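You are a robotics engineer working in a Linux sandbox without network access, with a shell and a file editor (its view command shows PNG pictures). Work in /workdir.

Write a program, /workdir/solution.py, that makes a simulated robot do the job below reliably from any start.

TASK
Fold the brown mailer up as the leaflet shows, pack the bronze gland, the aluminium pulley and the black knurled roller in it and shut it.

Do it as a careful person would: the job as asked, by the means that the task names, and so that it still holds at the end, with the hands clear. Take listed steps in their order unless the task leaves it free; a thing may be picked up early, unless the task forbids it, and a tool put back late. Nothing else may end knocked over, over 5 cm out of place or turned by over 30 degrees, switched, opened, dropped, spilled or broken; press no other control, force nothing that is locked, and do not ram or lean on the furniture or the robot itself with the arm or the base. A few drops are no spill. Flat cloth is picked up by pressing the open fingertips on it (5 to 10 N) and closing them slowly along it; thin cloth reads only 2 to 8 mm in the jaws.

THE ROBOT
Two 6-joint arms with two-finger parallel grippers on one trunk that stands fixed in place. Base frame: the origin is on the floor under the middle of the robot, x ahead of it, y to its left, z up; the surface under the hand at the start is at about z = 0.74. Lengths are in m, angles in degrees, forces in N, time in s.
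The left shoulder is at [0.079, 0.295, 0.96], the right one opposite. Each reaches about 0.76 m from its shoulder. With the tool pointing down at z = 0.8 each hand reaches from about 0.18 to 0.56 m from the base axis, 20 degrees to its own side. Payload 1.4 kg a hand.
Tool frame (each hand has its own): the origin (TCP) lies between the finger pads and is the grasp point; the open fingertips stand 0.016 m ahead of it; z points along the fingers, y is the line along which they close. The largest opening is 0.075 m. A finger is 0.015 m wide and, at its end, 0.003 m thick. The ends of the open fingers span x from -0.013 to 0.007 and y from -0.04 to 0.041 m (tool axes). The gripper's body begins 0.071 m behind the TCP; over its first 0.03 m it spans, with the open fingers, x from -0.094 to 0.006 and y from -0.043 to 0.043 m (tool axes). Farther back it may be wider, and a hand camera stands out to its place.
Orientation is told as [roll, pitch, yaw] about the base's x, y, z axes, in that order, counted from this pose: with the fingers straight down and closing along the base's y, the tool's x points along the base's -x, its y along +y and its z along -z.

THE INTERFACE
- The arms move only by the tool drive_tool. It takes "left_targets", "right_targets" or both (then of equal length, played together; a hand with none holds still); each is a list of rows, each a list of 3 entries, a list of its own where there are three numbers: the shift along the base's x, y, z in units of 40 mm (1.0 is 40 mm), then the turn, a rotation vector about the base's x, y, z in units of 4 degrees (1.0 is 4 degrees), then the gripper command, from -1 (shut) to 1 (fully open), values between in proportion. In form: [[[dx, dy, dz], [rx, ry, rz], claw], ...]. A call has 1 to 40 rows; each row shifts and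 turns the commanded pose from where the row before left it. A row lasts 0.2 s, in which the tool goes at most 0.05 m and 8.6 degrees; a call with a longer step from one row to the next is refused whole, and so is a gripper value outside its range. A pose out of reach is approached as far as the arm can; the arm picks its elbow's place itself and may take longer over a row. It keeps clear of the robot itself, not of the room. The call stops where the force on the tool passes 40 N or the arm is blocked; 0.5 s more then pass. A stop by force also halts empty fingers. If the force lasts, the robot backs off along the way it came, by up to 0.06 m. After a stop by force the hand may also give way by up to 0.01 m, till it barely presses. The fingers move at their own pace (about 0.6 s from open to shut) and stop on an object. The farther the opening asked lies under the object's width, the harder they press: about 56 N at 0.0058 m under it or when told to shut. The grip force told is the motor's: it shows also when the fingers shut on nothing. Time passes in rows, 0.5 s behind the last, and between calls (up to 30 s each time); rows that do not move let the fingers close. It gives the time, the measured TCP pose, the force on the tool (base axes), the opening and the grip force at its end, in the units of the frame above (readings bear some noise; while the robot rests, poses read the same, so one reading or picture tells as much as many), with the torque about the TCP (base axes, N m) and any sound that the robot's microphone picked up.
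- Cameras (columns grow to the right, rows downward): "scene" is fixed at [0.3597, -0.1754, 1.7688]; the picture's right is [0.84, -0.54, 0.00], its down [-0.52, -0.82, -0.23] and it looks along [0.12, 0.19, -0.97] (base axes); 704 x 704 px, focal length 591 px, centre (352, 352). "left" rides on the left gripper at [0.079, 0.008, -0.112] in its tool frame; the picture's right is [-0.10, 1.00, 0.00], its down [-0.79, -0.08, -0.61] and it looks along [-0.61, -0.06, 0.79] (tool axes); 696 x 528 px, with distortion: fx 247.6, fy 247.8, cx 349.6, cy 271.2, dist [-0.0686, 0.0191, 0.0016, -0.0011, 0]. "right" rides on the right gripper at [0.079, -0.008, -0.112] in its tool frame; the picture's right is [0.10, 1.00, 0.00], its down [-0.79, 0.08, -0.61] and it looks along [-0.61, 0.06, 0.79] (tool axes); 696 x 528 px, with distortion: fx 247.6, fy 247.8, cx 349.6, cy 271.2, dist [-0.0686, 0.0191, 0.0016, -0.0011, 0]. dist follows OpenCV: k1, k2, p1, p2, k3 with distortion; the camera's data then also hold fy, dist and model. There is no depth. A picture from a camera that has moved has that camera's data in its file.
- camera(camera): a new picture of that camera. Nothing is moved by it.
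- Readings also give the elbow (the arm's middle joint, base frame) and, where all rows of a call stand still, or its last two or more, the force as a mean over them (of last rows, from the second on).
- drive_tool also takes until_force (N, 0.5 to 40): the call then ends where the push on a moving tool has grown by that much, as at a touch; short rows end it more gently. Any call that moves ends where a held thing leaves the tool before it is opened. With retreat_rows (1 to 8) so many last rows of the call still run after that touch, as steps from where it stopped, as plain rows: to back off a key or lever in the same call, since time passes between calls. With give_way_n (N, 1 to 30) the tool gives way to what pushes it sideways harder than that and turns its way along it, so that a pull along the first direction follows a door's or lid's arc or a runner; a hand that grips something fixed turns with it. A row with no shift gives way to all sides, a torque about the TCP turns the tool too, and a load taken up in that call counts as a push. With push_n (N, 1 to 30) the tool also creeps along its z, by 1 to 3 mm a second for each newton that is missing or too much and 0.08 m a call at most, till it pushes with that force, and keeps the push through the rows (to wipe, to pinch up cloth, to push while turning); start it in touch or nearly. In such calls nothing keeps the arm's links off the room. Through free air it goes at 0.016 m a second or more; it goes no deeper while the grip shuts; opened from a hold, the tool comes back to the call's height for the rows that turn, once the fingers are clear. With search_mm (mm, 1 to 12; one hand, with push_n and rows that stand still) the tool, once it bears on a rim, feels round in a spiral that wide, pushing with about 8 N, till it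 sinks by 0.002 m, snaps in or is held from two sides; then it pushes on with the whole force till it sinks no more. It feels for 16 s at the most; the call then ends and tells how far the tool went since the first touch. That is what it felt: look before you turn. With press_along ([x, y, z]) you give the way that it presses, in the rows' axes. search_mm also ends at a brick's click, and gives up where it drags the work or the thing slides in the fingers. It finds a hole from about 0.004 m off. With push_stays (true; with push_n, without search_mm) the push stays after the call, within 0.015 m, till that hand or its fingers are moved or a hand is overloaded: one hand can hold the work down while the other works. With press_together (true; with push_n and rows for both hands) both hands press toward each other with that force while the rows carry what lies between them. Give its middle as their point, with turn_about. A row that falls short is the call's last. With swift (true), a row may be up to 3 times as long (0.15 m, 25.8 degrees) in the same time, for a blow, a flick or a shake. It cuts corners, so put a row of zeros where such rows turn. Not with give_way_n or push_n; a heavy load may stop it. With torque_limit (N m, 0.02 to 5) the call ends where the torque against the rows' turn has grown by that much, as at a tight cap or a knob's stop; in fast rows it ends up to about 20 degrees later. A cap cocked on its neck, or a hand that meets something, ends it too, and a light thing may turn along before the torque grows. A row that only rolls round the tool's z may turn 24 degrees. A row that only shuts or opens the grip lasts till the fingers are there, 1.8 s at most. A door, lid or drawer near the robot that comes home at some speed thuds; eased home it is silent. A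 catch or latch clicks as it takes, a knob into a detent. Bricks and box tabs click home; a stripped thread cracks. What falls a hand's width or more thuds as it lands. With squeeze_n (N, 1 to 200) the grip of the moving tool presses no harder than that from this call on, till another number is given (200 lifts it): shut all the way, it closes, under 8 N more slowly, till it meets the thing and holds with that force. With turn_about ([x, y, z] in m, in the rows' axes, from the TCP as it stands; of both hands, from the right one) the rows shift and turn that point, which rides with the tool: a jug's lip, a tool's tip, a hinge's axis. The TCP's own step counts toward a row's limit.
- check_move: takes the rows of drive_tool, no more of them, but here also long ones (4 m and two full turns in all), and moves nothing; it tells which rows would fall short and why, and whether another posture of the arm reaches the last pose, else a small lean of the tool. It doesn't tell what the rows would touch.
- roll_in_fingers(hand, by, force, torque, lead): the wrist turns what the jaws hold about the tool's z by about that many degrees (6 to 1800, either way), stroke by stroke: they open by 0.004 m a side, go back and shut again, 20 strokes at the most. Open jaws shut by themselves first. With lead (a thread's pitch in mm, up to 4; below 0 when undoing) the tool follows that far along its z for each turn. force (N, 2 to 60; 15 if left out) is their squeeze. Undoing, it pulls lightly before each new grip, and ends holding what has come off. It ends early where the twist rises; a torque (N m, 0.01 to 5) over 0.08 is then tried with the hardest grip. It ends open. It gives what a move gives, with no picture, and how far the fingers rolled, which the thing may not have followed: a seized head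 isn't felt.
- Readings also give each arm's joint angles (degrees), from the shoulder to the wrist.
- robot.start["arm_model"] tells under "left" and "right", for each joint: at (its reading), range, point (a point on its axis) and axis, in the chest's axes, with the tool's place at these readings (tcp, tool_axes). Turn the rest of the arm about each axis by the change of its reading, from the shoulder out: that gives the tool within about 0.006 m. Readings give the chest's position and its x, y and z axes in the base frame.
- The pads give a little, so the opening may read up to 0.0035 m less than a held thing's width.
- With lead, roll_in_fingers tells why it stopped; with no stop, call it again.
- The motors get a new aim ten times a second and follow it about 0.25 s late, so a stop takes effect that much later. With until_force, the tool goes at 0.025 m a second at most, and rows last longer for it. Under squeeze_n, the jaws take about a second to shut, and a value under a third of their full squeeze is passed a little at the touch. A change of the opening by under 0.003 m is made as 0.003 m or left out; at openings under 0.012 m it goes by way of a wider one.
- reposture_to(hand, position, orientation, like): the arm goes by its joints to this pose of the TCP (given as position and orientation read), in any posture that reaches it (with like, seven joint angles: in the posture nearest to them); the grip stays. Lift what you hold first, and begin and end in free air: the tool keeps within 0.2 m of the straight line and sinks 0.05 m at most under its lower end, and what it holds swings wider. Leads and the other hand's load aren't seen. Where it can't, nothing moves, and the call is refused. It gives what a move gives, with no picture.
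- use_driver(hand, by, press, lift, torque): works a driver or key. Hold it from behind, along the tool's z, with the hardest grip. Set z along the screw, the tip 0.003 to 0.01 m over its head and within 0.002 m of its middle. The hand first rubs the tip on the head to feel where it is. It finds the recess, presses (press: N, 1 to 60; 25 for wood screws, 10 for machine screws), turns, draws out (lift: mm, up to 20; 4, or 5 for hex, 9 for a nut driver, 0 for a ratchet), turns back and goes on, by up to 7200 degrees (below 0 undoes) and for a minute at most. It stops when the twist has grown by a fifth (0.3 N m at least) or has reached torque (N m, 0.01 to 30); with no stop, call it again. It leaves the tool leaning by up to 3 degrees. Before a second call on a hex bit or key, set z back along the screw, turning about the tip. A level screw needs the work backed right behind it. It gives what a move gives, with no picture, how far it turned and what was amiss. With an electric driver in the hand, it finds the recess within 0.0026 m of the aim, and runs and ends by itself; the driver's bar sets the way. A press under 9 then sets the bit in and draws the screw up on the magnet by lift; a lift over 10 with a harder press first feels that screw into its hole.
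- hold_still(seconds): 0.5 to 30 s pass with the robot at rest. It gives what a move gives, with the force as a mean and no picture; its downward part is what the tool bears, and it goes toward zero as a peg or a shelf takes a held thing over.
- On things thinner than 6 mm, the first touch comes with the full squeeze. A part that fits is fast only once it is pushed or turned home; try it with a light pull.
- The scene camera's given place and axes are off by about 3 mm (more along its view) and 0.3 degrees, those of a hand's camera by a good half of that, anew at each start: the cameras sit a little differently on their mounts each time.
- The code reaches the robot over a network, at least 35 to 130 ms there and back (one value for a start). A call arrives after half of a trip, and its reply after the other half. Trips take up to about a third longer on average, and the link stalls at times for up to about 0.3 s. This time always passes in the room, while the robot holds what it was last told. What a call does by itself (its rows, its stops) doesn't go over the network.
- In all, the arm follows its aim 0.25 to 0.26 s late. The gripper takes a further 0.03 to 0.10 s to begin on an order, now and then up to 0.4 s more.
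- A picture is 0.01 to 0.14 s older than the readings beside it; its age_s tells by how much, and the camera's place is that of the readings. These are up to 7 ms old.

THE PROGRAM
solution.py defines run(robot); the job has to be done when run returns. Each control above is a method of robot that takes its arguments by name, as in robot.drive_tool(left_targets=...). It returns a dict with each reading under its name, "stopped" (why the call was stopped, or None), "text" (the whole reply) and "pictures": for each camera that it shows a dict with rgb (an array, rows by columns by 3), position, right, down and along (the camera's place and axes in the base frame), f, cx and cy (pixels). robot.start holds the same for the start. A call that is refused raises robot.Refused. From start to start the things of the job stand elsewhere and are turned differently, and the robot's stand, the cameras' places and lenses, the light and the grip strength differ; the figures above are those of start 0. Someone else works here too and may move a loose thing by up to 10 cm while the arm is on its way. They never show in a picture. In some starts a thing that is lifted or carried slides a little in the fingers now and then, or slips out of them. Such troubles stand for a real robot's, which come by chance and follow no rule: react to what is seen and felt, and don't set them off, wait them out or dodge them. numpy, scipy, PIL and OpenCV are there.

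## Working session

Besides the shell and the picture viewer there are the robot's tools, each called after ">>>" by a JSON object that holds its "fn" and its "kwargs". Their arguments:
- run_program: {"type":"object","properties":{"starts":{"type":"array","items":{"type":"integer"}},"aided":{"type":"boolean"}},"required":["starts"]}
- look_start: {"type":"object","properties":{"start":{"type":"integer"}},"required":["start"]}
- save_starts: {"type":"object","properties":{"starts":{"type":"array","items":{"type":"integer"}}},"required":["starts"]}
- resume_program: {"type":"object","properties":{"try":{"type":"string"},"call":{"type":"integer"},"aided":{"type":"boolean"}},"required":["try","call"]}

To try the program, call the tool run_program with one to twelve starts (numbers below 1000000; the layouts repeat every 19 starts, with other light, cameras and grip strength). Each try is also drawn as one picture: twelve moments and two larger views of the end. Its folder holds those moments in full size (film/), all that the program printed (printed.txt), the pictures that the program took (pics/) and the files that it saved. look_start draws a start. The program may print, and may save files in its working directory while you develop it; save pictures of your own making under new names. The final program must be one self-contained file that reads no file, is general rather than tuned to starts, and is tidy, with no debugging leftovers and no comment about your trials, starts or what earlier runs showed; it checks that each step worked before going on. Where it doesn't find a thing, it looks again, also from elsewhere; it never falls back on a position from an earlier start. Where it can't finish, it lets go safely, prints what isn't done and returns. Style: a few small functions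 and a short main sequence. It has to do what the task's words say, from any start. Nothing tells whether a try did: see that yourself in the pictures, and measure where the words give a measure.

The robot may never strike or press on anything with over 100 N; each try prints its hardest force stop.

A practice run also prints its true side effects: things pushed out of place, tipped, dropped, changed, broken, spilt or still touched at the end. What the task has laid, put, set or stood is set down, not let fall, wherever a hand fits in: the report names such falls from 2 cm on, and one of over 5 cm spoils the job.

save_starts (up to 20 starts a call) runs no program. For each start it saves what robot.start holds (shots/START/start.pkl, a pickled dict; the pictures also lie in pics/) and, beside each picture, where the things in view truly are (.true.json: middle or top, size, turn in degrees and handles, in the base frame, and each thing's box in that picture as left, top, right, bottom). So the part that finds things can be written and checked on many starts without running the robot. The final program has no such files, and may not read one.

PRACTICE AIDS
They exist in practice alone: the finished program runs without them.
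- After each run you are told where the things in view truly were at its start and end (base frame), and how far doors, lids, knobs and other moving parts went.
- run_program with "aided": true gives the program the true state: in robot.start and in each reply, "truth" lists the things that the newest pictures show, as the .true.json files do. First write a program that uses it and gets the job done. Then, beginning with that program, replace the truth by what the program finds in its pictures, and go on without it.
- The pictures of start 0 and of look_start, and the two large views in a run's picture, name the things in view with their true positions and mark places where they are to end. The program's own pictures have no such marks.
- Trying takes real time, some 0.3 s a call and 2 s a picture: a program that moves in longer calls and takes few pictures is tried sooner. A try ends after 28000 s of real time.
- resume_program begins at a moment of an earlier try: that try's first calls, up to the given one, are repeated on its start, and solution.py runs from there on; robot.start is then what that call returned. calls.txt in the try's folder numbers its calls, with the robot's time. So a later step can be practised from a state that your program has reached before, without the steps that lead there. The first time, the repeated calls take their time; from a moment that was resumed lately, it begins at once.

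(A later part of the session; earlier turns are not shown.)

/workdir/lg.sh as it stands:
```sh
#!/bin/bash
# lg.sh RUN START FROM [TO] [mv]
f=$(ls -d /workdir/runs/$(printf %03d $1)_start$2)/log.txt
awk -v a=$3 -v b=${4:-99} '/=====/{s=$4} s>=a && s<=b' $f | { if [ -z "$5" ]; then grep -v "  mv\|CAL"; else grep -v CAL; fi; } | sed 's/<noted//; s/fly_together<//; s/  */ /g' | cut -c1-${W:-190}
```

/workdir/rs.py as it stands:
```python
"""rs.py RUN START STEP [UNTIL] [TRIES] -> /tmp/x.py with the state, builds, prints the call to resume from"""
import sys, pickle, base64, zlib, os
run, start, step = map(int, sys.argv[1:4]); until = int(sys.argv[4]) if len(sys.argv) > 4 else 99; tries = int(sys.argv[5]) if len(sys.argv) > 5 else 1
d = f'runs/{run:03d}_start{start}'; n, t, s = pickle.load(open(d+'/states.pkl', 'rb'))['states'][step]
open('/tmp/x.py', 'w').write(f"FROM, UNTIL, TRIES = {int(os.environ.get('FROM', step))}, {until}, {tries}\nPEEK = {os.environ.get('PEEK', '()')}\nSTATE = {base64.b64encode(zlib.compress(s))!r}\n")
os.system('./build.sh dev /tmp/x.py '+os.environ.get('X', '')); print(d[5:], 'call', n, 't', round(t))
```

```bash
cd /workdir && cat src/b_vision.py src/b2_room.py src/z_dev.py
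```

```text
# ---------------------------------------------------------------- pictures

def blur(image, width):
    return cv2.GaussianBlur(image, (0, 0), width)


def sample(image, pixels):
    """The image's values at an array of pixels; zero outside of it."""
    flat = pixels.reshape(-1, pixels.shape[-2], 2).astype(np.float32)
    return cv2.remap(image, flat, None, cv2.INTER_LINEAR).reshape(pixels.shape[:-1] + image.shape[2:])


def table_colour(picture):
    """The colour of the green table top in a picture that shows much of it."""
    pixels = blur(np.float32(picture["rgb"]), 2)[::4, ::4].reshape(-1, 3)
    pixels = pixels[pixels[:, 1] > 45]
    hue = pixels / pixels[:, 1:2]
    table = hue.sum(1) + hue[:, 0] < np.percentile(hue.sum(1) + hue[:, 0], 15)
    for _ in range(4):
        table = np.linalg.norm(hue - np.median(hue[table], 0), axis=1) < 0.05
    return np.median(hue[table], 0) * np.median(pixels[table, 1])


def camera_pose(picture):
    axes = Rotation.from_matrix(np.array([picture[key] for key in ("right", "down", "along")]).T).as_matrix()
    return pose(1000 * np.array(picture["position"]), axes)


class View:
    """A picture in units of the table's colour, its camera's pose and how unsure that is, and what may hide things."""

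    def __init__(self, picture, table, camera, slack, hiding):
        self.given, self.pose, self.slack, self.hiding = camera, camera, np.repeat(slack, 3), np.array(hiding)
        self.reported = camera_pose(picture)
        self.focal = vec(picture["f"], picture.get("fy", picture["f"]))
        self.centre = vec(picture["cx"], picture["cy"]) - 0.5
        self.lens = picture.get("dist", np.zeros(5))
        self.colour = np.float32(picture["rgb"] / table)
        red, green, blue = np.moveaxis(self.colour, 2, 0)
        self.shades = blur(np.dstack([(red + green) / 2, red - (green + 2 * blue) / 3]), 0.7)
        soft = blur(self.shades, 1.5)
        self.brown = np.clip((soft[..., 1] / (soft[..., 0] + 0.05) - 0.1) / 0.18, 0, 1)

    def project(self, points):
        local = place(np.linalg.inv(self.pose), points)
        x, y = (np.clip(local[..., i] / np.maximum(local[..., 2], 1), -2, 2) for i in (0, 1))
        k1, k2, p1, p2, _ = self.lens
        r = x * x + y * y
        gain = 1 + k1 * r + k2 * r * r
        bent = x * gain + 2 * p1 * x * y + p2 * (r + 2 * x * x), y * gain + p1 * (r + 2 * y * y) + 2 * p2 * x * y
        return np.stack(bent, -1) * self.focal + self.centre

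    def shows(self, points):
        inside = (np.abs(self.project(points) - self.centre) < self.centre - 12).all(-1)
        return inside & ~meets(self.pose[:3, 3], points, self.hiding, 1).any(0)


# ---------------------------------------------------------------- matching the mailer's shape to pictures

EDGE_BLOOM = 0.4
Edges = namedtuple("Edges", "panel point pull pixel normal width outer")


def visible_edges(view, mailer, chosen=True):
    """The panel edges that the view should show.

    For each: its panel, point, pixels moved per mm, pixel, outward normal in the picture, the width of the
    cut face behind it, and whether it is part of the mailer's silhouette.
    """
    poses, eye = panel_poses(mailer), view.pose[:3, 3]
    chosen = np.flatnonzero(np.ones(len(EDGE_PANEL), bool) & chosen)
    panel = EDGE_PANEL[chosen]
    axes, origin = poses[panel, :3, :3], poses[panel, :3, 3]
    middle, outward = (axes @ EDGE_POINT[chosen, :, None])[..., 0] + origin, (axes @ EDGE_OUTWARD[chosen, :, None])[..., 0]
    face = axes[..., 2] * np.sign(((eye - middle) * axes[..., 2]).sum(1, keepdims=True))
    point = middle + face * CARD / 2
    across = unit(np.cross(np.cross(face, outward), point - eye))
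    across *= np.sign((across * outward).sum(1, keepdims=True))
    pixel = view.project(point)
    normal = unit(view.project(point + np.cross(face, outward)) - pixel)[:, ::-1] * [1, -1]
    scale = ((view.project(point + across) - pixel) * normal).sum(1)
    normal, scale = normal * np.sign(scale)[:, None], np.abs(scale)
    width = np.maximum(-CARD * (face * across).sum(1), 0)
    solids = PANEL_SOLIDS @ np.linalg.inv(poses)
    others = np.arange(len(PANELS))[:, None] != panel
    hidden = (meets(eye, point, solids, 1 - 2.5 / np.linalg.norm(point - eye, axis=1)) & others).any(0)
    outer = ~(meets(eye, point + across * (width[:, None] + 3.5), solids, 9) & others).any(0)
    keep = view.shows(point) & ~hidden & (outer | ~EDGE_IS_CREASE[chosen]) & (scale > 0.1)
    return Edges(*(array[keep] for array in (panel, point, across * scale[:, None], pixel, normal, width * scale, outer)))


def edge_evidence(view, edges, offsets, span=1.0):
    """How much the picture looks like each edge, at some offsets along its normal."""
    def step(at):
        pixels = [edges.pixel[:, None] + (at + side * span)[..., None] * edges.normal[:, None] for side in (-1, 1)]
        inside, outside = (sample(view.shades, p) for p in pixels)
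        light, brown = np.moveaxis((inside - outside) / (inside[..., :1] + outside[..., :1] + 0.3), 2, 0)
        return np.where(edges.outer[:, None], np.maximum(3 * brown + 0.3 * np.abs(light), 0), np.abs(light))

    at = offsets + np.zeros((len(edges.pixel), 1))
    return step(at) + 0.5 * step(at + edges.width[:, None])


def agreement(views, mailer, chosen=True, leeway=2.0):
    """Edges found less edges missed, and the share found."""
    found = [np.zeros(0)]
    for view in views:
        edges = visible_edges(view, mailer, chosen)
        if len(edges.pixel):
            strength = edge_evidence(view, edges, np.arange(-leeway, leeway + 0.1), 1.5).max(1)
            on_card = sample(view.brown, edges.pixel - 2.5 * edges.normal)
            beside_card = sample(view.brown, edges.pixel + (edges.width[:, None] + 4) * edges.normal)
            found.append(np.clip(strength / 0.12, 0, 1) * (0.3 + 0.7 * on_card) * (1 - 0.5 * beside_card * edges.outer))
    found = np.concatenate(found)
    return (found - 0.4).sum(), found.sum() / (len(found) + 1)


def search_place(view, mailer, reach, yaws, grid=5.0):
    """The mailer moved to where its silhouette best fits the brown in the view."""
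    brown, best = blur(view.brown, 2), (-np.inf, mailer)
    shifts = np.array([(x, y, 0) for x in np.arange(-reach, reach + 1, grid) for y in np.arange(-reach, reach + 1, grid)])
    for yaw in yaws:
        turned = {**mailer, "yaw": mailer["yaw"] + yaw}
        edges = visible_edges(view, turned, np.arange(len(EDGE_PANEL)) % 3 == 0)
        point, across = edges.point[edges.outer], unit(edges.pull[edges.outer])
        if len(point):
            inside, outside = (sample(brown, view.project(point + side * 7 * across + shifts[:, None])) for side in (-1, 1))
            score = (inside - outside).sum(1)
            x, y, _ = shifts[score.argmax()]
            best = max(best, (score.max(), {**turned, "x": turned["x"] + x, "y": turned["y"] + y}), key=lambda b: b[0])
    return best[1]


def search_crease(views, mailer, name, spread):
    """The mailer with one crease at the angle that best fits the views."""
    chosen = CARRIES[EDGE_PANEL, CREASES.index(name)]
    step = 2.0 if name in ("back", "lid") else 3.0
    angles = np.arange(max(mailer[name] - 2.5 * spread, -90), min(mailer[name] + 2.5 * spread, 176), step)
    scores = [agreement(views, {**mailer, name: a}, chosen, 3)[0] - ((a - mailer[name]) / spread) ** 2 for a in angles]
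    return {**mailer, name: angles[np.argmax(scores)]}


def edge_motion(view, mailer, edges):
    """How far each edge moves in the picture with each of the mailer's numbers, and with the camera."""
    poses = panel_poses(mailer)[1:]
    hinges = np.array([place(p, (*PANELS[name].hinge, 0)) for p, name in zip(poses, CREASES)])
    axes = np.array([p[:3, :2] @ PANELS[name].axis for p, name in zip(poses, CREASES)])
    moment = np.radians(np.cross(edges.point[:, None] - hinges, edges.pull[:, None]))
    yaw = np.radians(np.cross(edges.point - (mailer["x"], mailer["y"], 0), edges.pull))[:, 2]
    camera = np.c_[edges.pull, np.radians(np.cross(edges.point - view.pose[:3, 3], edges.pull))]
    return np.c_[edges.pull[:, :2], yaw, (moment * axes).sum(2) * CARRIES[edges.panel]], -camera


def refine(views, mailer, spreads, reaches, expected=None, chosen=True):
    """Fit the mailer and the views' poses to the nearest edges. Returns the mailer and the fit's information."""
    names = list(mailer)
    prior = np.r_[[(expected or mailer)[name] for name in names], np.zeros(6 * len(views))]
    state = np.concatenate([list(mailer.values())] + [difference(view.given, view.pose) for view in views])
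    belief = np.diag(np.concatenate([[spreads.get(name, 0.01) for name in names]] + [v.slack for v in views]) ** -2.0)
    for reach in reaches:
        slopes, misses = [np.zeros((0, len(state)))], [np.zeros(0)]
        for number, view in enumerate(views):
            edges = visible_edges(view, mailer, chosen)
            if len(edges.pixel):
                offsets = np.linspace(-reach, reach, 25)
                evidence = edge_evidence(view, edges, offsets, max(1, reach / 6))
                peak = (evidence * np.exp(-0.5 * (offsets / reach) ** 2)).argmax(1)
                before, top, after = (evidence[np.arange(len(peak)), np.clip(peak + i, 0, 24)] for i in (-1, 0, 1))
                miss = offsets[peak] + reach / 24 * np.clip((before - after) / np.minimum(before - 2 * top + after, -1e-9), -1, 1)
                miss -= EDGE_BLOOM * edges.outer
                slope = np.zeros((len(peak), len(state)))
                own = len(names) + 6 * number
                slope[:, :len(names)], slope[:, own:own + 6] = edge_motion(view, mailer, edges)
                good = (top > 0.06) & (peak > 0) & (peak < 24)
                slopes.append(slope[good])
                misses.append(miss[good])
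        slope, miss, change, scale = np.vstack(slopes), np.concatenate(misses), 0 * state, max(reach / 4, 0.7)
        for _ in range(6):
            weight = 1 / (scale ** 2 + (miss - slope @ change) ** 2) / 4
            information = slope.T @ (weight[:, None] * slope)
            change = np.linalg.solve(information + belief, slope.T @ (weight * miss) + belief @ (prior - state))
        state += change
        mailer = dict(zip(names, state))
        for view, correction in zip(views, state[len(names):].reshape(-1, 6)):
            view.pose = nudged(view.given, correction)
    return mailer, information


def fit_mailer(views, mailer, spreads):
    """The mailer as the views show it, starting from what is expected and how unsure each number is."""
    expected, unsure = mailer, [name for name in CREASES if spreads[name] > 4]
    sure = ~CARRIES[:, [CREASES.index(name) for name in unsure]].any(1)[EDGE_PANEL]
    if spreads["x"] > 5:
        mailer = search_place(views[0], mailer, 2.5 * spreads["x"], spreads["yaw"] * np.linspace(-2, 2, 9), 4)
    mailer, _ = refine(views, mailer, spreads, (12, 6), expected, sure)
    for name in unsure:
        mailer = search_crease(views, mailer, name, spreads[name])
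    return refine(views, mailer, spreads, (8, 5, 3, 2.5), expected)[0]


# ---------------------------------------------------------------- the parts and the free room

Part = namedtuple("Part", "name radius rim_height is_brown")
PARTS = [Part("bronze gland", 27, 7, True), Part("aluminium pulley", 25, 17, False), Part("black knurled roller", 21, 17, False)]
COLUMN_RADIUS = 125.0
COMPASS = np.array([turn("z", angle)[:, 0] for angle in range(0, 360, 12)])


def grid(xs, ys, height=0.0):
    return np.stack([*np.meshgrid(xs, ys, indexing="ij"), np.full((len(xs), len(ys)), TABLE_Z + height)], -1)


def grid_around(centre, reach, spacing, height=0.0):
    steps = np.arange(-reach, reach + 0.01, spacing)
    return grid(centre[0] + steps, centre[1] + steps, height).reshape(-1, 3)


def part_scores(view, part, feet, span):
    """How much the picture looks like a part standing at each of some places."""
    far_side = (feet - view.pose[:3, 3]) @ COMPASS.T > 0
    rim = feet[:, None] + part.radius * COMPASS + far_side[..., None] * up(part.rim_height)
    logs = np.log(blur(view.colour, 0.7) + 0.1)
    pixels = [view.project(rim + offset * COMPASS) for offset in (-span, span, 2.5 * span)]
    inside, outside, beyond = (sample(logs, p) for p in pixels)
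    step, clutter = (np.linalg.norm(d + 2 * (d - d.mean(-1, keepdims=True)), axis=-1) for d in (inside - outside, outside - beyond))
    contrast = np.maximum(step - 0.5 * clutter, 0)
    brown = sample(view.brown, view.project(feet[:, None] + 0.8 * part.radius * COMPASS + up(part.rim_height))).mean(1)
    weakest = np.sort(contrast / (contrast + 0.15), axis=1)[:, :18]
    return weakest.mean(1) * (1 - 0.5 * np.abs(brown - part.is_brown))


def find_part(view, part, feet):
    """The place among some where the view shows a part best, and how well."""
    feet = feet[view.shows(feet + up(10))]
    if not len(feet):
        return None, 0.0
    rough = part_scores(view, part, feet, 4.0)
    near = np.vstack([grid_around(foot, 3, 1, foot[2] - TABLE_Z) for foot in feet[np.argsort(rough)[-12:]]])
    scores = part_scores(view, part, near, 2.0)
    return near[scores.argmax()], scores.max()


def find_parts(views, feet, least=0.56):
    """Where the views show parts, among some places. Each place goes to the part that fits it best."""
    sightings = [(part, *find_part(view, part, feet)) for view in views for part in PARTS]
    found = {}
    for part, foot, score in sorted(sightings, key=lambda sighting: -sighting[2]):
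        if score > least and part not in found and all(length(foot - other) > 30 for other in found.values()):
            found[part] = foot
    return found


class Room:
    """Where the table begins, and how far it is free of other things at each y."""

    def __init__(self, view, mailer, feet):
        xs, self.ys = np.arange(100, 900, 4.0), np.arange(-440, 441, 4.0)
        cells = grid(xs, self.ys)
        points = cells.reshape(-1, 3)
        red, green, blue = np.moveaxis(sample(blur(view.colour, 1.5), view.project(cells)), 2, 0)
        table = (2 * green > 0.965 * (red + blue)) & (red < 1.15 * blue)
        known = meets(view.pose[:3, 3], points, PANEL_SOLIDS @ np.linalg.inv(panel_poses(mailer)), 2).any(0)
        for foot in feet:
            known |= np.linalg.norm(points - foot, axis=1) < 40
        shown = view.shows(points).reshape(table.shape)
        other = ndimage.binary_opening(shown & ~table & ~known.reshape(table.shape), np.ones((6, 6)))
        other[xs < 480], other[-1] = False, True
        self.limits = ndimage.minimum_filter1d(xs[other.argmax(0)], 9)
        table = ndimage.binary_opening(table & shown, np.ones((5, 9)))
        self.near_edge = xs[table.any(1).argmax()]

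    def fitted(self, mailer):
        """The mailer moved along x till it is clear of the things at the back and of the robot's column."""
        x, y, z = outline(mailer).T
        behind = (interp(y, self.ys, self.limits) + 0.2 * (z - TABLE_Z) - x).min() - 18
        ahead = (np.sqrt(np.maximum(COLUMN_RADIUS ** 2 - y ** 2, 0)) - x)[np.abs(y) < COLUMN_RADIUS].max(initial=-np.inf)
        return {**mailer, "x": mailer["x"] + max(min(behind, 0), ahead)}


# ---- dev hook
import pickle as _pk, time as _time, base64 as _b64, zlib as _zl, traceback as _tb
np.set_printoptions(precision=1, suppress=True, linewidth=220)
_LONG = {'front wall': 'front', 'back wall': 'back', 'lid': 'lid', 'tuck flap': 'flap'}
_SH = {'front': 'F', 'back': 'B', 'lid': 'Lid', 'flap': 'Fl'}
_S = dict(T={}, t=0, n=0, states={}, looks=[], seen=set())
STATE, FROM, UNTIL, TRIES, PEEK = None, 0, 99, 3, ()
def log(*a):
    with open('log.txt', 'a') as f: print(f"[{_S['n']} t{_S['t']:.0f}]", *a, _S.pop('peek', '') if a[0] in ('  mv', '  jaws') else '', file=f)
def _short(n): return _SH.get(n) or ''.join(w[0] for w in n.split())
def _truth():
    T = _S['T']
    if 'brown mailer' not in T: return None
    m = T['brown mailer']; o = dict(x=1000*m['centre'][0], y=1000*m['centre'][1], yaw=m['yaw'])
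    for n, x in T.items():
        if 'now' in x and n in _S['seen']: w = n[13:]; o[_LONG.get(w, w.replace('outer wall', 'outer').replace('inner wall', 'inner').replace('wall top', 'top').replace('lid wing', 'wing'))] = x['now']
    return o
def _where(k=2): return '<'.join(f.name for f in _tb.extract_stack()[::-1][k:k+2])
_call, _look, _jaws, _tog, _require, _fp, _cal, _agree = Rig.call, Rig.look, Rig.jaws, Rig.together, require, find_parts, Arm.calibrate, agreement
class _Spy:
    def __init__(s, robot): s._r = robot
    def __getattr__(s, k): return getattr(s._r, k)
    def camera(s, camera):
        r = s._r.camera(camera=camera); _S['n'] += 1; t = r.get('truth') or []
        for x in (t['things'] if isinstance(t, dict) else t): _S['T'][x['name']] = x; _S['seen'].add(x['name'])
        return r
def call(self, control, **a):
    r = _call(self, control, **a); _S['t'] = r['time']; _S['n'] += 1; _S['seen'] = set()
    ex = [l for l in r['text'].split('\n') if any(k in l for k in ('short by', 'heard', 'stopped in'))]
    if ex: log('  !!', *[e.split('as far as the arm can')[-1][:200] for e in ex])
    if r['stopped']: log('  STOP', *[(k, r[k]) for k in r if k.endswith(('ft_force', 'position', 'joint angles', 'opening')) and 'chest' not in k], r['stopped'])
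    _S['r'] = r
    if _S.get('step') in PEEK:
        for c in ('scene', 'left', 'right'): self.robot.camera(camera=c)
        tr = _truth(); _S['peek'] = f" || {vec(tr['x'], tr['y'], tr['yaw'])} t{_S['T']['brown mailer']['tilt']} " + ' '.join(f"{_short(n)}={tr[n]:.0f}" for n in CREASES if abs(tr.get(n, 0)) > 3 and n not in self.locked)
    return r
def agreement(*a, **k):
    _S['share'] = _agree(*a, **k); return _S['share']
def look(self, *a, **k):
    try: return _look(self, *a, **k)
    finally:
        m, tr = self.mailer, _truth(); p = lambda m: vec(m['x'], m['y'], wrap(m['yaw']))
        s = ' '.join(f"{_short(n)}={m[n]:.0f}" + (f"({tr[n]:.0f})" if tr and n in tr and abs(tr[n]-m[n]) > 1.5 else '') for n in CREASES if (abs(m[n]) > 3 and n not in self.locked) or tr and abs(tr.get(n, m[n])-m[n]) > 3)
        log('LOOK', _where(), p(m), (p(m)-p(tr)) if tr else '', f"tilt{_S['T']['brown mailer']['tilt']}" if tr and _S['T']['brown mailer']['tilt'] else '', f"sh{_S['share'][1]:.2f}", s)
        _S['looks'].append(dict(n=_S['n'], t=_S['t'], mailer=dict(m), truth=tr, args=(a, k), arms=_pk.dumps({s: {k: v for k, v in x.__dict__.items() if k != 'sightings'} for s, x in self.arms.items()})))
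def jaws(self, side, opening, *a):
    o = _jaws(self, side, opening, *a); log('  jaws', SIDES[side][0], opening, '->', round(o, 1), _S['r'][SIDES[side]+'_grip_force']); return o
def together(self, paths, pace=10, frame=None, **k):
    r = _tog(self, paths, pace, frame, **k)
    log('  mv', _where(), *[f"{SIDES[s][0]} {p[-1].point} e{self.here(s, p[-1].at, frame).point-p[-1].point}" + (f" F{p[-1].force} a{turn_between(p[-1].axes, self.here(s, p[-1].at, frame).axes)}" if length(p[-1].force) else '') for s, p in paths.items()]); return r
def require(c, trouble):
    if not c: log('FAILED', trouble)
    _require(c, trouble)
def find_parts(*a):
    f = _fp(*a); log('PARTS', _where(), *[f"{p.name[:5]} {v[:2]}" + (f" e{v[:2]-1000*vec(*_S['T'][p.name]['centre'][:2])}" if p.name in _S['T'] else '') for p, v in f.items()]); return f
def _calibrate(self, given, seen, info):
    before = difference(self.camera(given, self.angles, self.errors), seen); _cal(self, given, seen, info)
    log('CAL', self.name, len(self.sightings), before, difference(self.camera(given, self.angles, self.errors), seen), np.round(_S['share'], 2))
Rig.call, Rig.look, Rig.jaws, Rig.together, Arm.calibrate = call, look, jaws, together, _calibrate
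def run(robot):
    robot = _Spy(robot)
    if STATE:
        rig = Rig.__new__(Rig); d, _S['n'] = _pk.loads(_zl.decompress(_b64.b64decode(STATE))); rig.__dict__.update(d); rig.robot = robot
        rig.arms = {}
        for s, x in d['arms'].items(): rig.arms[s] = Arm.__new__(Arm); rig.arms[s].__dict__.update(x)
        rig.feet = {p: d['feet'][p.name] for p in PARTS if p.name in d['feet']}
        if d['room']: rig.room = Room.__new__(Room); rig.room.__dict__.update(d['room'])
    else: rig = Rig(robot)
    for i, (name, step, *args) in list(enumerate(STEPS))[FROM:UNTIL+1]:
        d = {**rig.__dict__, 'robot': None, 'arms': {s: a.__dict__ for s, a in rig.arms.items()}, 'room': rig.room and rig.room.__dict__, 'feet': {p.name: f for p, f in rig.feet.items()}}
        _S['states'][i] = (_S['n'], _S['t'], _pk.dumps((d, _S['n']))); log('=====', i, name); _S['step'] = i
        def noted(rig, *args):
            try: step(rig, *args)
            except Failed as f: print(f"t{_S['t']:.0f} {i} {name}: {str(f)[:90]}"); log('EXC', f); raise
        try: trouble = attempt(rig, noted, *args, tries=TRIES)
        finally: _pk.dump(dict(states=_S['states'], looks=_S['looks']), open('states.pkl', 'wb'))
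        if i == 1: log('ERRORS', *[a.errors for a in rig.arms.values()], 'edge', rig.room.near_edge, 'limit', rig.room.limits[[50, 80, 110, 140, 170]])
        if trouble: print('GAVE UP'); break
    else: print('ALL DONE')
    log('END'); print('t', round(_S['t']))
```

```bash
cd /workdir && ls runs | tail -12 && PEEK="(7,8)" python3 rs.py 85 4 7 && cat dry2.py | head -80
```

```text
083_start19
083_start5
084_start16
085_start0
085_start10
085_start16
085_start4
086_start4
087_start4
088_start4
089_start4
090_start4
085_start4 call 120 t 145
"dry2.py START [k] : runs the src program against a fake robot (limits, keep-out, hand-hand) with vision bypassed"
import sys,pickle,traceback,glob
from hand import *
from off import truth,truepose
from fit0 import reading
import os,functools
@functools.lru_cache(None)
def hulls(o): return {k:ConvexHull(v).equations for k,v in hand_parts(o).items()}
def card_check(s,rows,note,i):
    if not os.environ.get('CARD') or not any(f.name=='fly_together' for f in traceback.extract_stack()): return
    PP=G['panel_poses'](rig.mailer)
    for h in rows:
        I=np.linalg.inv(s.T[h]); H=hulls(round((s.g[h]+1)*37.5))
        for n,P in zip(G['PANELS'],PP):
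            p=place(I@P,PTS[n][::2])
            if p[:,2].min()>30 or np.linalg.norm(p,axis=1).min()>230: continue
            d,k=min(((p@E[:,:3].T+E[:,3]).max(1).min()-1.5,k) for k,E in H.items())
            if d<float(os.environ['CARD']): note(h[0]+' '+''.join(w[0] for w in n.split()) if ' ' in n else h[0]+' '+n,d,i,' '+k)
src=open('dry.py').read().replace("            if i%3 and i<N-1: continue","            card_check(s,rows,note,i)\n            if i%3 and i<N-1: continue"); exec(src[src.index('class Fake'):src.index("        if W:")]+'''        if W: print(f'call {s.n}','<'.join(f'{f.name}:{f.lineno}' for f in traceback.extract_stack()[::-1] if f.filename=='sol' and f.name not in('call','drive','together','move','fly','fly_together','attempt','run'))[:70],*[v[1] for v in W.values()],sep='  ')
        return s.reply()
''')
n=int(sys.argv[1]); K=float(sys.argv[2]) if len(sys.argv)>2 else 0.63; UNTIL=int(sys.argv[3]) if len(sys.argv)>3 else 99
G={}; code=''.join(open(f).read() for f in sorted(glob.glob('src/[a-h]*.py'),key=lambda f:f.replace('b2_','b_z'))); open('/tmp/sol.py','w').write(code); exec(compile(code,'sol','exec'),G)
import os
if os.environ.get('REAL'): G['JOINT_STIFFNESS']=G['JOINT_STIFFNESS']*1e3
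f=Fake(n); T=truth(n%19); M=truepose(T); Rig=G['Rig']; rig=Rig(f); S={}
def look(self,expected=None,*a,**k):
    e=dict(expected or {})
    if e.get('back')==82: e['back']=78
    self.mailer={**self.mailer,**e}; return self.mailer
Rig.look=look; view=Rig.view
def find_blank(rig):
    p=f.start['pictures']['scene']; v=G['View'](p,rig.tables['scene'],rig.scene,(1,1),[x for a in rig.arms.values() for x in a.solids(True)])
    G['stand_aside'](rig); rig.mailer=G['flat_mailer'](*M[:2,3],np.degrees(np.arctan2(M[1,0],M[0,0]))); rig.feet={P:1000*np.array([*T[P.name]['centre'][:2],.74]) for P in G['PARTS']}; rig.room=G['Room'](v,rig.mailer,rig.feet.values())
    print('mailer',[round(rig.mailer[k]) for k in('x','y','yaw')],'edge',rig.room.near_edge)
Rig.view=lambda *a:None
G['STEPS'][0]=('find',find_blank); G['see_again']=G['is_packed']=lambda *a:True; G['holds']=lambda *a:True; G['sight_blank']=lambda rig,side:rig.arms[side].sightings.append(0)
jaws=Rig.jaws
def j(self,side,o,sq=200):
    jaws(self,side,o,sq); return o or {14:62,15:62}.get(sq,6)
Rig.jaws=j
def po(rig,side,arc,crease,target):
    out=np.sign(G['PANELS'][crease].hinge[1])
    for a,F in((140,9),(150,15),(160,22)):
        if a<target+5: rig.move(side,arc(a+3).pushing(0,-.25*out*F,-F))
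    return target
G['press_over']=po; here=Rig.here
def tog(self,paths,pace=10,frame=None,**k):
    for s,p in paths.items(): S[s]=(G['frame_of'](self.mailer) if frame is None else frame)@pose(p[-1].point,p[-1].axes)@pose(-np.array(p[-1].at,float))
    return tog0(self,paths,pace,frame,**k)
tog0=Rig.together; Rig.together=tog
for s,a in rig.arms.items(): a.tip=(lambda s,a:lambda:S.get(s,a.reading))(s,a)
st=G['stroke']
def stroke(rig,way):
    if len(sys.argv)>4: print('   stroke',[round(rig.mailer[k]) for k in('x','y','yaw')],way)
    t=f.n; st(rig,way); S['strokes']=S.get('strokes',0)+1
G['stroke']=stroke
def req(c,t):
    if not c: print('  require failed:',t,)
G['require']=req
for name,step,*args in G['STEPS'][:UNTIL+1]:
    t=f.t; step(rig,*args)
    if len(sys.argv)>4: print('==',name,round(f.t-t),[round(rig.mailer[k]) for k in('x','y','yaw')])
print('dry ok',S.get('strokes'),f.n,'calls',round(f.t),'s')
```

>>> {"fn": "resume_program", "kwargs": {"try": "085_start4", "call": 120, "aided": true}}

```text
start 4: the program ran to its end; ended at 829 s after 642 calls; force stops 0; side effects: none; picture: runs/091_start4/film.png
truly, at the start (base frame, m): brown mailer middle [0.5, -0.004, 0.741], turned 35.0 degrees; bronze gland middle [0.38, 0.416, 0.748], turned 142.0 degrees; brown mailer inside top [0.497, 0.0, 0.743], turned 35.0 degrees; aluminium pulley middle [0.486, 0.318, 0.748], turned -1.0 degrees; black knurled roller middle [0.382, -0.178, 0.748], turned -124.0 degrees; brown mailer tuck flap middle [0.355, 0.205, 0.741], turned to -0.0 degrees (shut 90.0, open 0.0); brown mailer lid middle [0.401, 0.138, 0.741], turned to -0.0 degrees (shut 90.0, open 0.0); brown mailer left back ear middle [0.353, -0.001, 0.741], turned to 0.0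 degrees (shut 90.0, open 0.0); brown mailer left inner wall middle [0.332, -0.12, 0.741], turned to 0.0 degrees (shut 90.0, open 0.0); brown mailer left wall top middle [0.362, -0.099, 0.741], turned to 0.0 degrees (shut 90.0, open 0.0); brown mailer left lid wing middle [0.31, 0.075, 0.741], turned to 0.0 degrees (shut 90.0, open 0.0); brown mailer left outer wall middle [0.391, -0.079, 0.741], turned to -0.0 degrees (shut 90.0, open 0.0); brown mailer right lid wing middle [0.493, 0.201, 0.741], turned to 0.0 degrees (shut 90.0, open 0.0); brown mailer back wall middle [0.45, 0.068, 0.741], turned to -0.0 degrees (shut 90.0, open 0.0); brown mailer left front ear middle [0.451, -0.142, 0.741], turned to -0.0 degrees (shut 90.0, open 0.0); brown mailer right back ear middle [0.549, 0.134, 0.741], turned to 0.0 degrees (shut 90.0, open 0.0)
truly, at the end (base frame, m): brown mailer right wall top middle [0.407, -0.103, 0.808], turned to 89.8 degrees (shut 90.0, open 0.0); brown mailer left wall top middle [0.41, 0.088, 0.808], turned to 80.9 degrees (shut 90.0, open 0.0); brown mailer right outer wall middle [0.407, -0.106, 0.775], turned to 89.6 degrees (shut 90.0, open 0.0); brown mailer left outer wall middle [0.41, 0.091, 0.775], turned to 89.6 degrees (shut 90.0, open 0.0); brown mailer right inner wall middle [0.407, -0.099, 0.775], turned to 89.5 degrees (shut 90.0, open 0.0); brown mailer left inner wall middle [0.41, 0.084, 0.776], turned to 98.4 degrees (shut 90.0, open 0.0); brown mailer right lid wing middle [0.409, -0.089, 0.781], turned to 103.3 degrees (shut 90.0, open 0.0); brown mailer lid middle [0.409, -0.007, 0.805], turned to 91.4 degrees (shut 90.0, open 0.0); brown mailer front wall middle [0.354, -0.007, 0.774], turned to 89.2 degrees (shut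 90.0, open 0.0); brown mailer tuck flap middle [0.357, -0.007, 0.773], turned to 88.2 degrees (shut 90.0, open 0.0); brown mailer back wall middle [0.462, -0.008, 0.775], turned to 91.1 degrees (shut 90.0, open 0.0)
truly, parts that move: brown mailer tuck flap turns from 90 (shut) to 0 (open) degrees: -0 at the start, -0 to 129.6 on the way, 88.2 at the end; brown mailer lid turns from 90 (shut) to 0 (open) degrees: -0 at the start, -3.7 to 91.4 on the way, 91.4 at the end; brown mailer left back ear turns from 90 (shut) to 0 (open) degrees: 0 at the start, -41.6 to 169.8 on the way, 89.5 at the end; brown mailer left inner wall turns from 90 (shut) to 0 (open) degrees: 0 at the start, 0 to 110.9 on the way, 98.4 at the end; brown mailer left wall top turns from 90 (shut) to 0 (open) degrees: 0 at the start, 0 to 98.8 on the way, 80.9 at the end; brown mailer left lid wing turns from 90 (shut) to 0 (open) degrees: 0 at the start, -5.7 to 172 on the way, 103.1 at the end; brown mailer left outer wall turns from 90 (shut) to 0 (open) degrees: -0 at the start, -0 to 90.7 on the way, 89.6 at the end; brown mailer right lid wing turns from 90 (shut) to 0 (open) degrees: 0 at the start, -1.4 to 172 on the way, 103.3 at the end
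t820 19 shut the lid: the lid does not stay shut
GAVE UP
t 829
```

```bash
cd /workdir && W=200 ./lg.sh 91 4 7 | grep -v "jaws" | head -120
```

```text
[120 t0] ===== 7 raise the back wall 
[123 t0] LOOK raise_back [400.4 46.2 -16.2] [ 0.4 7.2 -0.2] sh0.94 Fl=26(24) 
[182 t187] LOOK raise_back [402.6 45.3 -16.7] [1.6 5.3 0.3] sh0.92 B=50 Fl=18 
[182 t187] ===== 8 fold the front wall 
[185 t187] LOOK fold_front [402.6 45.2 -16.7] [1.6 5.2 0.3] sh0.92 B=50 Fl=18 
[240 t212] LOOK fold_front [403.1 48.6 -16.5] [ 3.1 10.6 -0.5] sh0.92 F=21(25) B=49 Fl=18 
[335 t250] LOOK fold_front [403.7 51.6 -15. ] [ 2.7 5.6 -0. ] sh0.90 F=83 B=49 Fl=18 rfe=-5(-1) 
[350 t257] LOOK fold_front [403.2 51.9 -15.3] [ 2.2 5.9 -0.3] sh0.96 F=82 B=49 Fl=18 rfe=-3(-1) 
[350 t257] ===== 9 turn the mailer back 
[365 t277] LOOK carry [395. 3. -89.6] [2. 5. 0.4] sh0.93 F=80 B=43 Fl=18 
[365 t277] ===== 10 fold the back wall 
[368 t277] LOOK fold_back [394.9 3. -89.6] [1.9 5. 0.4] sh0.93 F=80 B=42 Fl=18 
[386 t320] LOOK fold_back [394.7 2.4 -89.8] [1.7 5.4 0.2] sh0.88 F=76 B=92 Fl=19 lbe=-20 lw=-3 rbe=-20 
[386 t320] ===== 11 fold the left ears 
[396 t333] LOOK hold_by_front<fold_ears [390.1 -1.9 -89.9] [1.1 4.1 0.1] sh0.83 F=83 B=90 Fl=21 lbe=-21 lw=-3 rbe=-20 
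[415 t359] LOOK fold_back_ear<fold_ears [389. -1.1 -89.7] [-0. 4.9 0.3] sh0.90 F=83 B=73 Fl=19 lbe=100 lw=-4 rbe=-20 rfe=3(-1) 
[431 t382] LOOK fold_front_ear<fold_ears [389.5 -0.9 -89.8] [0.5 6.1 0.2] sh0.93 F=82 B=73 Fl=18 lbe=100 lfe=97 lw=-3 rbe=-21 rfe=3(-1) 
[439 t391] LOOK fold_ears [389.9 -0.9 -89.9] [0.9 6.1 0.1] sh0.92 F=82 B=73 Fl=19 lbe=100 lfe=98 rbe=-21 
[439 t391] ===== 12 fold the right ears 
[447 t401] LOOK hold_by_front<fold_ears [391.1 -0. -90.5] [ 1.1 7. -0.5] sh0.90 F=83 B=74 Fl=19 lbe=104(100) lfe=100(98) lw=-4 rbe=-20 
[466 t428] LOOK fold_back_ear<fold_ears [390.3 -0.4 -90.5] [ 0.3 6.6 -0.5] sh0.89 F=83 B=68 Fl=18 lbe=102(100) lfe=98 lw=-3 rbe=98 
[482 t450] LOOK fold_front_ear<fold_ears [390.1 -1.3 -90.4] [ 0.1 5.7 -0.4] sh0.94 F=83 B=68 Fl=18 lbe=102(100) lfe=98 rbe=99 rfe=95 
[490 t459] LOOK fold_ears [391.1 -1. -90.6] [1.1 6. 0.4] sh0.94 F=82 B=68 Fl=18 lbe=100 lfe=99 lw=-3 rbe=98 rfe=94 
[490 t459] ===== 13 roll in the right wall 
[496 t467] LOOK set_back_upright<close_side [387.7 -2.6 -92.8] [1.7 4.4 0.2] sh0.92 F=82 B=85 Fl=18 lbe=100 lfe=98 lw=-3 rbe=97 rfe=94 
[501 t472] LOOK set_back_upright<close_side [383.4 -3.7 -95. ] [ 1.4 4.3 -0. ] sh0.93 F=82 B=87 Fl=18 lbe=100 lfe=98 lw=-3 rbe=97 rfe=94 
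[514 t488] LOOK hold_by_front<lift_side_wall [390. 2.3 -90.4] [ 1. 7.3 -0.4] sh0.93 F=89 B=87 Fl=17 lbe=100 lfe=98 lw=-4 rbe=98 rfe=94 
[521 t496] LOOK lift_side_wall<close_side [392.6 6. -89.7] [-0.4 7. -0.7] sh0.83 F=89 B=86 Fl=18 lbe=100 lfe=97 lw=-4 ro=11 rt=11(7) ri=7 rbe=98 rfe=95 
[526 t502] LOOK lift_side_wall<close_side [394.4 6.2 -89.7] [ 1.4 7.2 -0.7] sh0.93 F=89 B=86 Fl=18 lbe=100 lfe=97 lw=-4 ro=82 rt=8(7) ri=4(6) rbe=99 rfe=95 
[540 t525] !! heard: click, click 
[551 t537] LOOK close_side [394.7 6.2 -89.1] [ 1.7 6.2 -0.1] sh0.89 F=89 B=89 Fl=18 lbe=100 lfe=99 lw=-5(-3) ro=90 rt=82 ri=106(98) rbe=91 rfe=91 
[551 t537] ===== 14 roll in the left wall 
[564 t555] LOOK lift_side_wall<close_side [396.5 -4.2 -90.2] [-0.5 3.8 -0.2] sh0.88 F=91(89) B=88 Fl=19 lo=7(11) lt=11(6) li=9(5) lbe=99 lfe=99 lw=-3 rt=80(91) ri=99(89) 
[569 t560] LOOK lift_side_wall<close_side [397.7 -3.7 -90.2] [ 0.7 4.3 -0.2] sh0.91 F=89 B=88 Fl=19 lo=82 lt=8 li=6 lbe=99 lfe=99 rt=80(91) ri=99(89) 
[576 t574] !! stopped in row 3 (left hand): the held thing left the tool; the commanded pose is now the measured one 
[576 t574] STOP ('left_position', [0.4134, 0.0678, 0.7898]) ('left_ft_force', [-1.8, 0.5, 0.3]) ('left_opening', 0.0204) ('left_joint angles', [41.6, 28.7, 0.0, 128.5, -17.9, 119.1, 30.9]) ('right_pos
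[588 t591] !! heard: click, click 
[603 t608] LOOK close_side [398.5 -4.7 -90.4] [ 1.5 5.3 -0.4] sh0.89 F=88 B=89 Fl=18 lo=92(90) lt=76(81) li=102(98) lbe=90 lfe=90 lw=-5 rt=80(90) ri=99(90) 
[603 t608] ===== 15 pack the bronze gland 
[607 t612] PARTS see_again<pick_up bronz [379. 423.] e[-1. 7.] 
[624 t637] LOOK pack [405.7 -3.5 -90.9] [0.7 4.5 0.1] sh0.90 F=88 B=89 Fl=18 lw=-5 rt=80(90) ri=99(90) 
[627 t637] PARTS is_packed<pack bronz [428.2 25.2] e[-2.8 0.2] 
[627 t637] ===== 16 pack the aluminium pulley 
[631 t642] PARTS see_again<pick_up alumi [547. 441.] e[1. 8.] 
[648 t668] LOOK pack [408.3 -4. -90.7] [ 1.3 5. -0.7] sh0.90 F=88 B=89 Fl=18 lw=-5 rt=80(90) ri=99(90) 
[651 t668] PARTS is_packed<pack bronz [430.7 26.7] e[-2.3 1.7] alumi [427.8 -46.2] e[-1.2 7.8] 
[651 t668] ===== 17 pack the black knurled roller 
[655 t672] PARTS see_again<pick_up black [ 365. -442.] e[-3. 4.] 
[669 t691] LOOK pack [408.7 -4.2 -90.7] [ 1.7 4.8 -0.7] sh0.90 F=89 B=89 Fl=15 lw=-5 rt=80(90) ri=99(90) 
[672 t691] PARTS is_packed<pack bronz [431.2 27.5] e[-1.8 2.5] black [431.1 -52.5] e[ 39.1 -39.5] 
[672 t691] ===== 18 fold the flap and the wings 
[681 t702] LOOK hold_lid<fold_lid_parts [408.7 -3.1 -90.8] [ 1.7 5.9 -0.8] sh0.87 F=89 B=90 Fl=14 lw=-6(-3) rt=80(90) 
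[695 t724] LOOK fold_flap<fold_lid_parts [408.5 -3. -90.7] [ 1.5 6. -0.7] sh0.89 F=89 B=89 Fl=77 lw=-7(-2) rt=80(90) 
[704 t739] LOOK fold_wing<fold_lid_parts [408.6 -3.1 -91.1] [ 2.6 5.9 -0.1] sh0.75 F=89 B=89 Fl=77 lw=-7(-1) rt=80(90) ri=99(90) rw=179(172) 
[716 t757] LOOK fold_wing<fold_lid_parts [409.5 -2.3 -91.9] [2.5 5.7 0.1] sh0.73 F=89 B=90 Fl=77 lw=172 rt=80(90) ri=99(90) rw=177(172) 
[726 t774] LOOK crease_lid<fold_lid_parts [408.3 -0.9 -92.3] [ 0.3 6.1 -0.3] sh0.82 F=89 B=91 Lid=19 Fl=77 lw=100(103) rt=80(90) ri=99(90) rw=103 
[726 t774] ===== 19 shut the lid 
[735 t785] LOOK shut [408.1 -1.9 -92. ] [0.1 5.1 0. ] sh0.94 F=89 B=92 Lid=46 Fl=77 lw=103 rt=80(90) ri=99(90) rw=103 
[747 t798] LOOK shut [408.9 -2.4 -91.4] [-0.1 4.6 -0.4] sh0.88 F=92(90) B=92 Lid=53(63) Fl=107 lw=101(103) rt=80(90) ri=99(90) rw=103 
[755 t820] LOOK shut [409.8 -2.1 -91.3] [ 0.8 4.9 -0.3] sh0.96 F=88 B=93(91) Lid=84(91) Fl=89 lw=101(103) rt=80(90) ri=99(90) rw=103 
[755 t820] FAILED the lid does not stay shut 
[755 t820] EXC the lid does not stay shut 
[762 t829] END 
```

View /workdir/runs/091_start4/film.png

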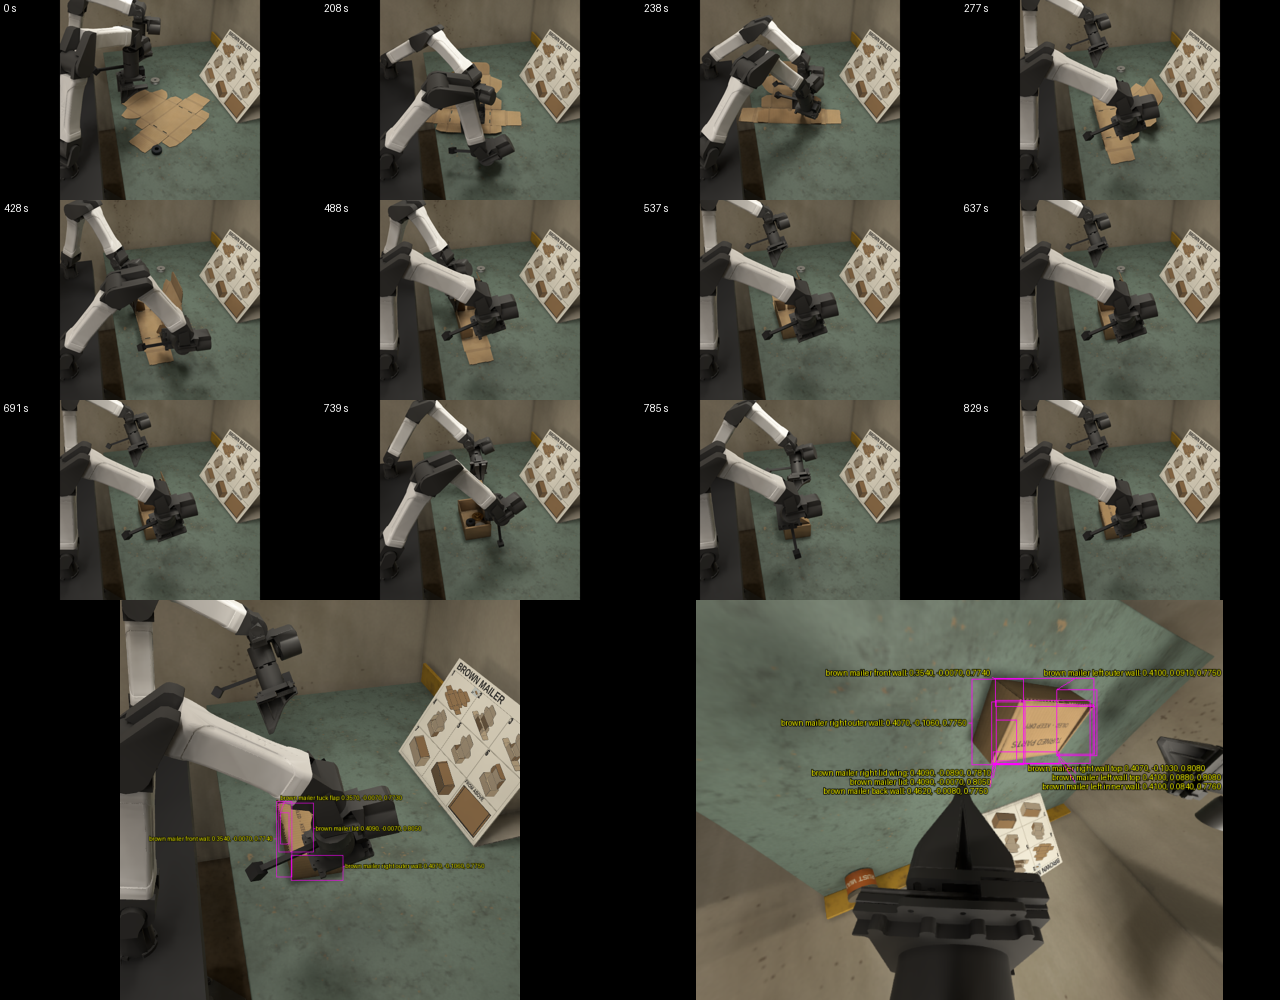

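```bash
cd /workdir; cat ld.py; ls runs/091_start4/pics | tail -12; cat mont.py film.py
```

```text
"""offline helpers: load states and pictures of a run"""
import pickle, json, glob, sys, numpy as np, importlib.util, os, cv2
from PIL import Image
src=''.join(open(f'/workdir/src/{n}.py').read() for n in 'a_geometry b_vision b2_room c_arms d_rig e_prepare f_fold g_shut h_main'.split())
exec(src)
np.set_printoptions(precision=2, suppress=True, linewidth=200)
def rundir(n): 
    g=sorted(glob.glob(f'/workdir/runs/{int(n):03d}_*')) if str(n).isdigit() else sorted(glob.glob(f'/workdir/runs/{n}*')); return g[0]
def pic(run, name):
    d=rundir(run)+'/pics/'+name; p=json.load(open(d+'.json')); p['rgb']=np.array(Image.open(d+'.png').convert('RGB')); return p
def states(run): return pickle.load(open(rundir(run)+'/states.pkl','rb'))
def rig_at(run, step):
    d,n=pickle.loads(states(run)['states'][step][2]); rig=Rig.__new__(Rig); rig.__dict__.update(d); rig.arms={}
    for s,x in d['arms'].items(): rig.arms[s]=Arm.__new__(Arm); rig.arms[s].__dict__.update(x)
    rig.feet={p:d['feet'][p.name] for p in PARTS if p.name in d['feet']}
    if d['room']: rig.room=Room.__new__(Room); rig.room.__dict__.update(d['room'])
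    return rig
777_scene.json
777_scene.png
778_left.json
778_left.png
779_right.json
779_right.png
785_scene.json
785_scene.png
786_left.json
786_left.png
787_right.json
787_right.png
import sys,glob,os
from PIL import Image,ImageDraw
run=sys.argv[1]
if run=='last': run=sorted(glob.glob('/workdir/runs/*'))[-1]
elif not os.path.isdir(run): run=sorted(glob.glob(f'/workdir/runs/{run}*'))[-1]
pat=sys.argv[2] if len(sys.argv)>2 else ''
sl=eval('slice('+sys.argv[3]+')') if len(sys.argv)>3 else slice(None)
cols=int(sys.argv[4]) if len(sys.argv)>4 else 3
w=int(sys.argv[5]) if len(sys.argv)>5 else 520
F=[f for f in sorted(glob.glob(run+'/pics/*.png'),key=lambda f:(int(os.path.basename(f).split('_')[0]),f)) if any(p in os.path.basename(f) for p in pat.split(',')) and '/000_' not in f][sl]
ims=[Image.open(f) for f in F]; ims=[i.resize((w,int(i.height*w/i.width)),Image.LANCZOS) for i in ims]
h=max(i.height for i in ims)
W=Image.new('RGB',(cols*w,h*((len(F)+cols-1)//cols)))
for k,(f,i) in enumerate(zip(F,ims)):
    ImageDraw.Draw(i).text((3,3),os.path.basename(f),fill=(255,255,0)); W.paste(i,((k%cols)*w,(k//cols)*h))
W.save('/workdir/v/a.png'); print(run,len(F))
"film.py RUN START idx... -> v/a.png"
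import sys,glob
from PIL import Image,ImageDraw
d=f'runs/{int(sys.argv[1]):03d}_start{sys.argv[2]}'; F=sorted(glob.glob(d+'/film/*.png')); print([f.split('/')[-1][:-4] for f in F])
F=[F[int(i)] for i in sys.argv[3:]] or F; cols=min(4,len(F)); W=Image.new('RGB',(400*cols,400*((len(F)+cols-1)//cols)))
for k,f in enumerate(F):
    i=Image.open(f).convert('RGB'); i=i.crop(((i.width-i.height)//2,0,(i.width+i.height)//2,i.height)).resize((400,400)); ImageDraw.Draw(i).text((3,3),f.split('/')[-1],fill=(255,255,0)); W.paste(i,(k%cols*400,k//cols*400))
W.save('v/a.png')
```

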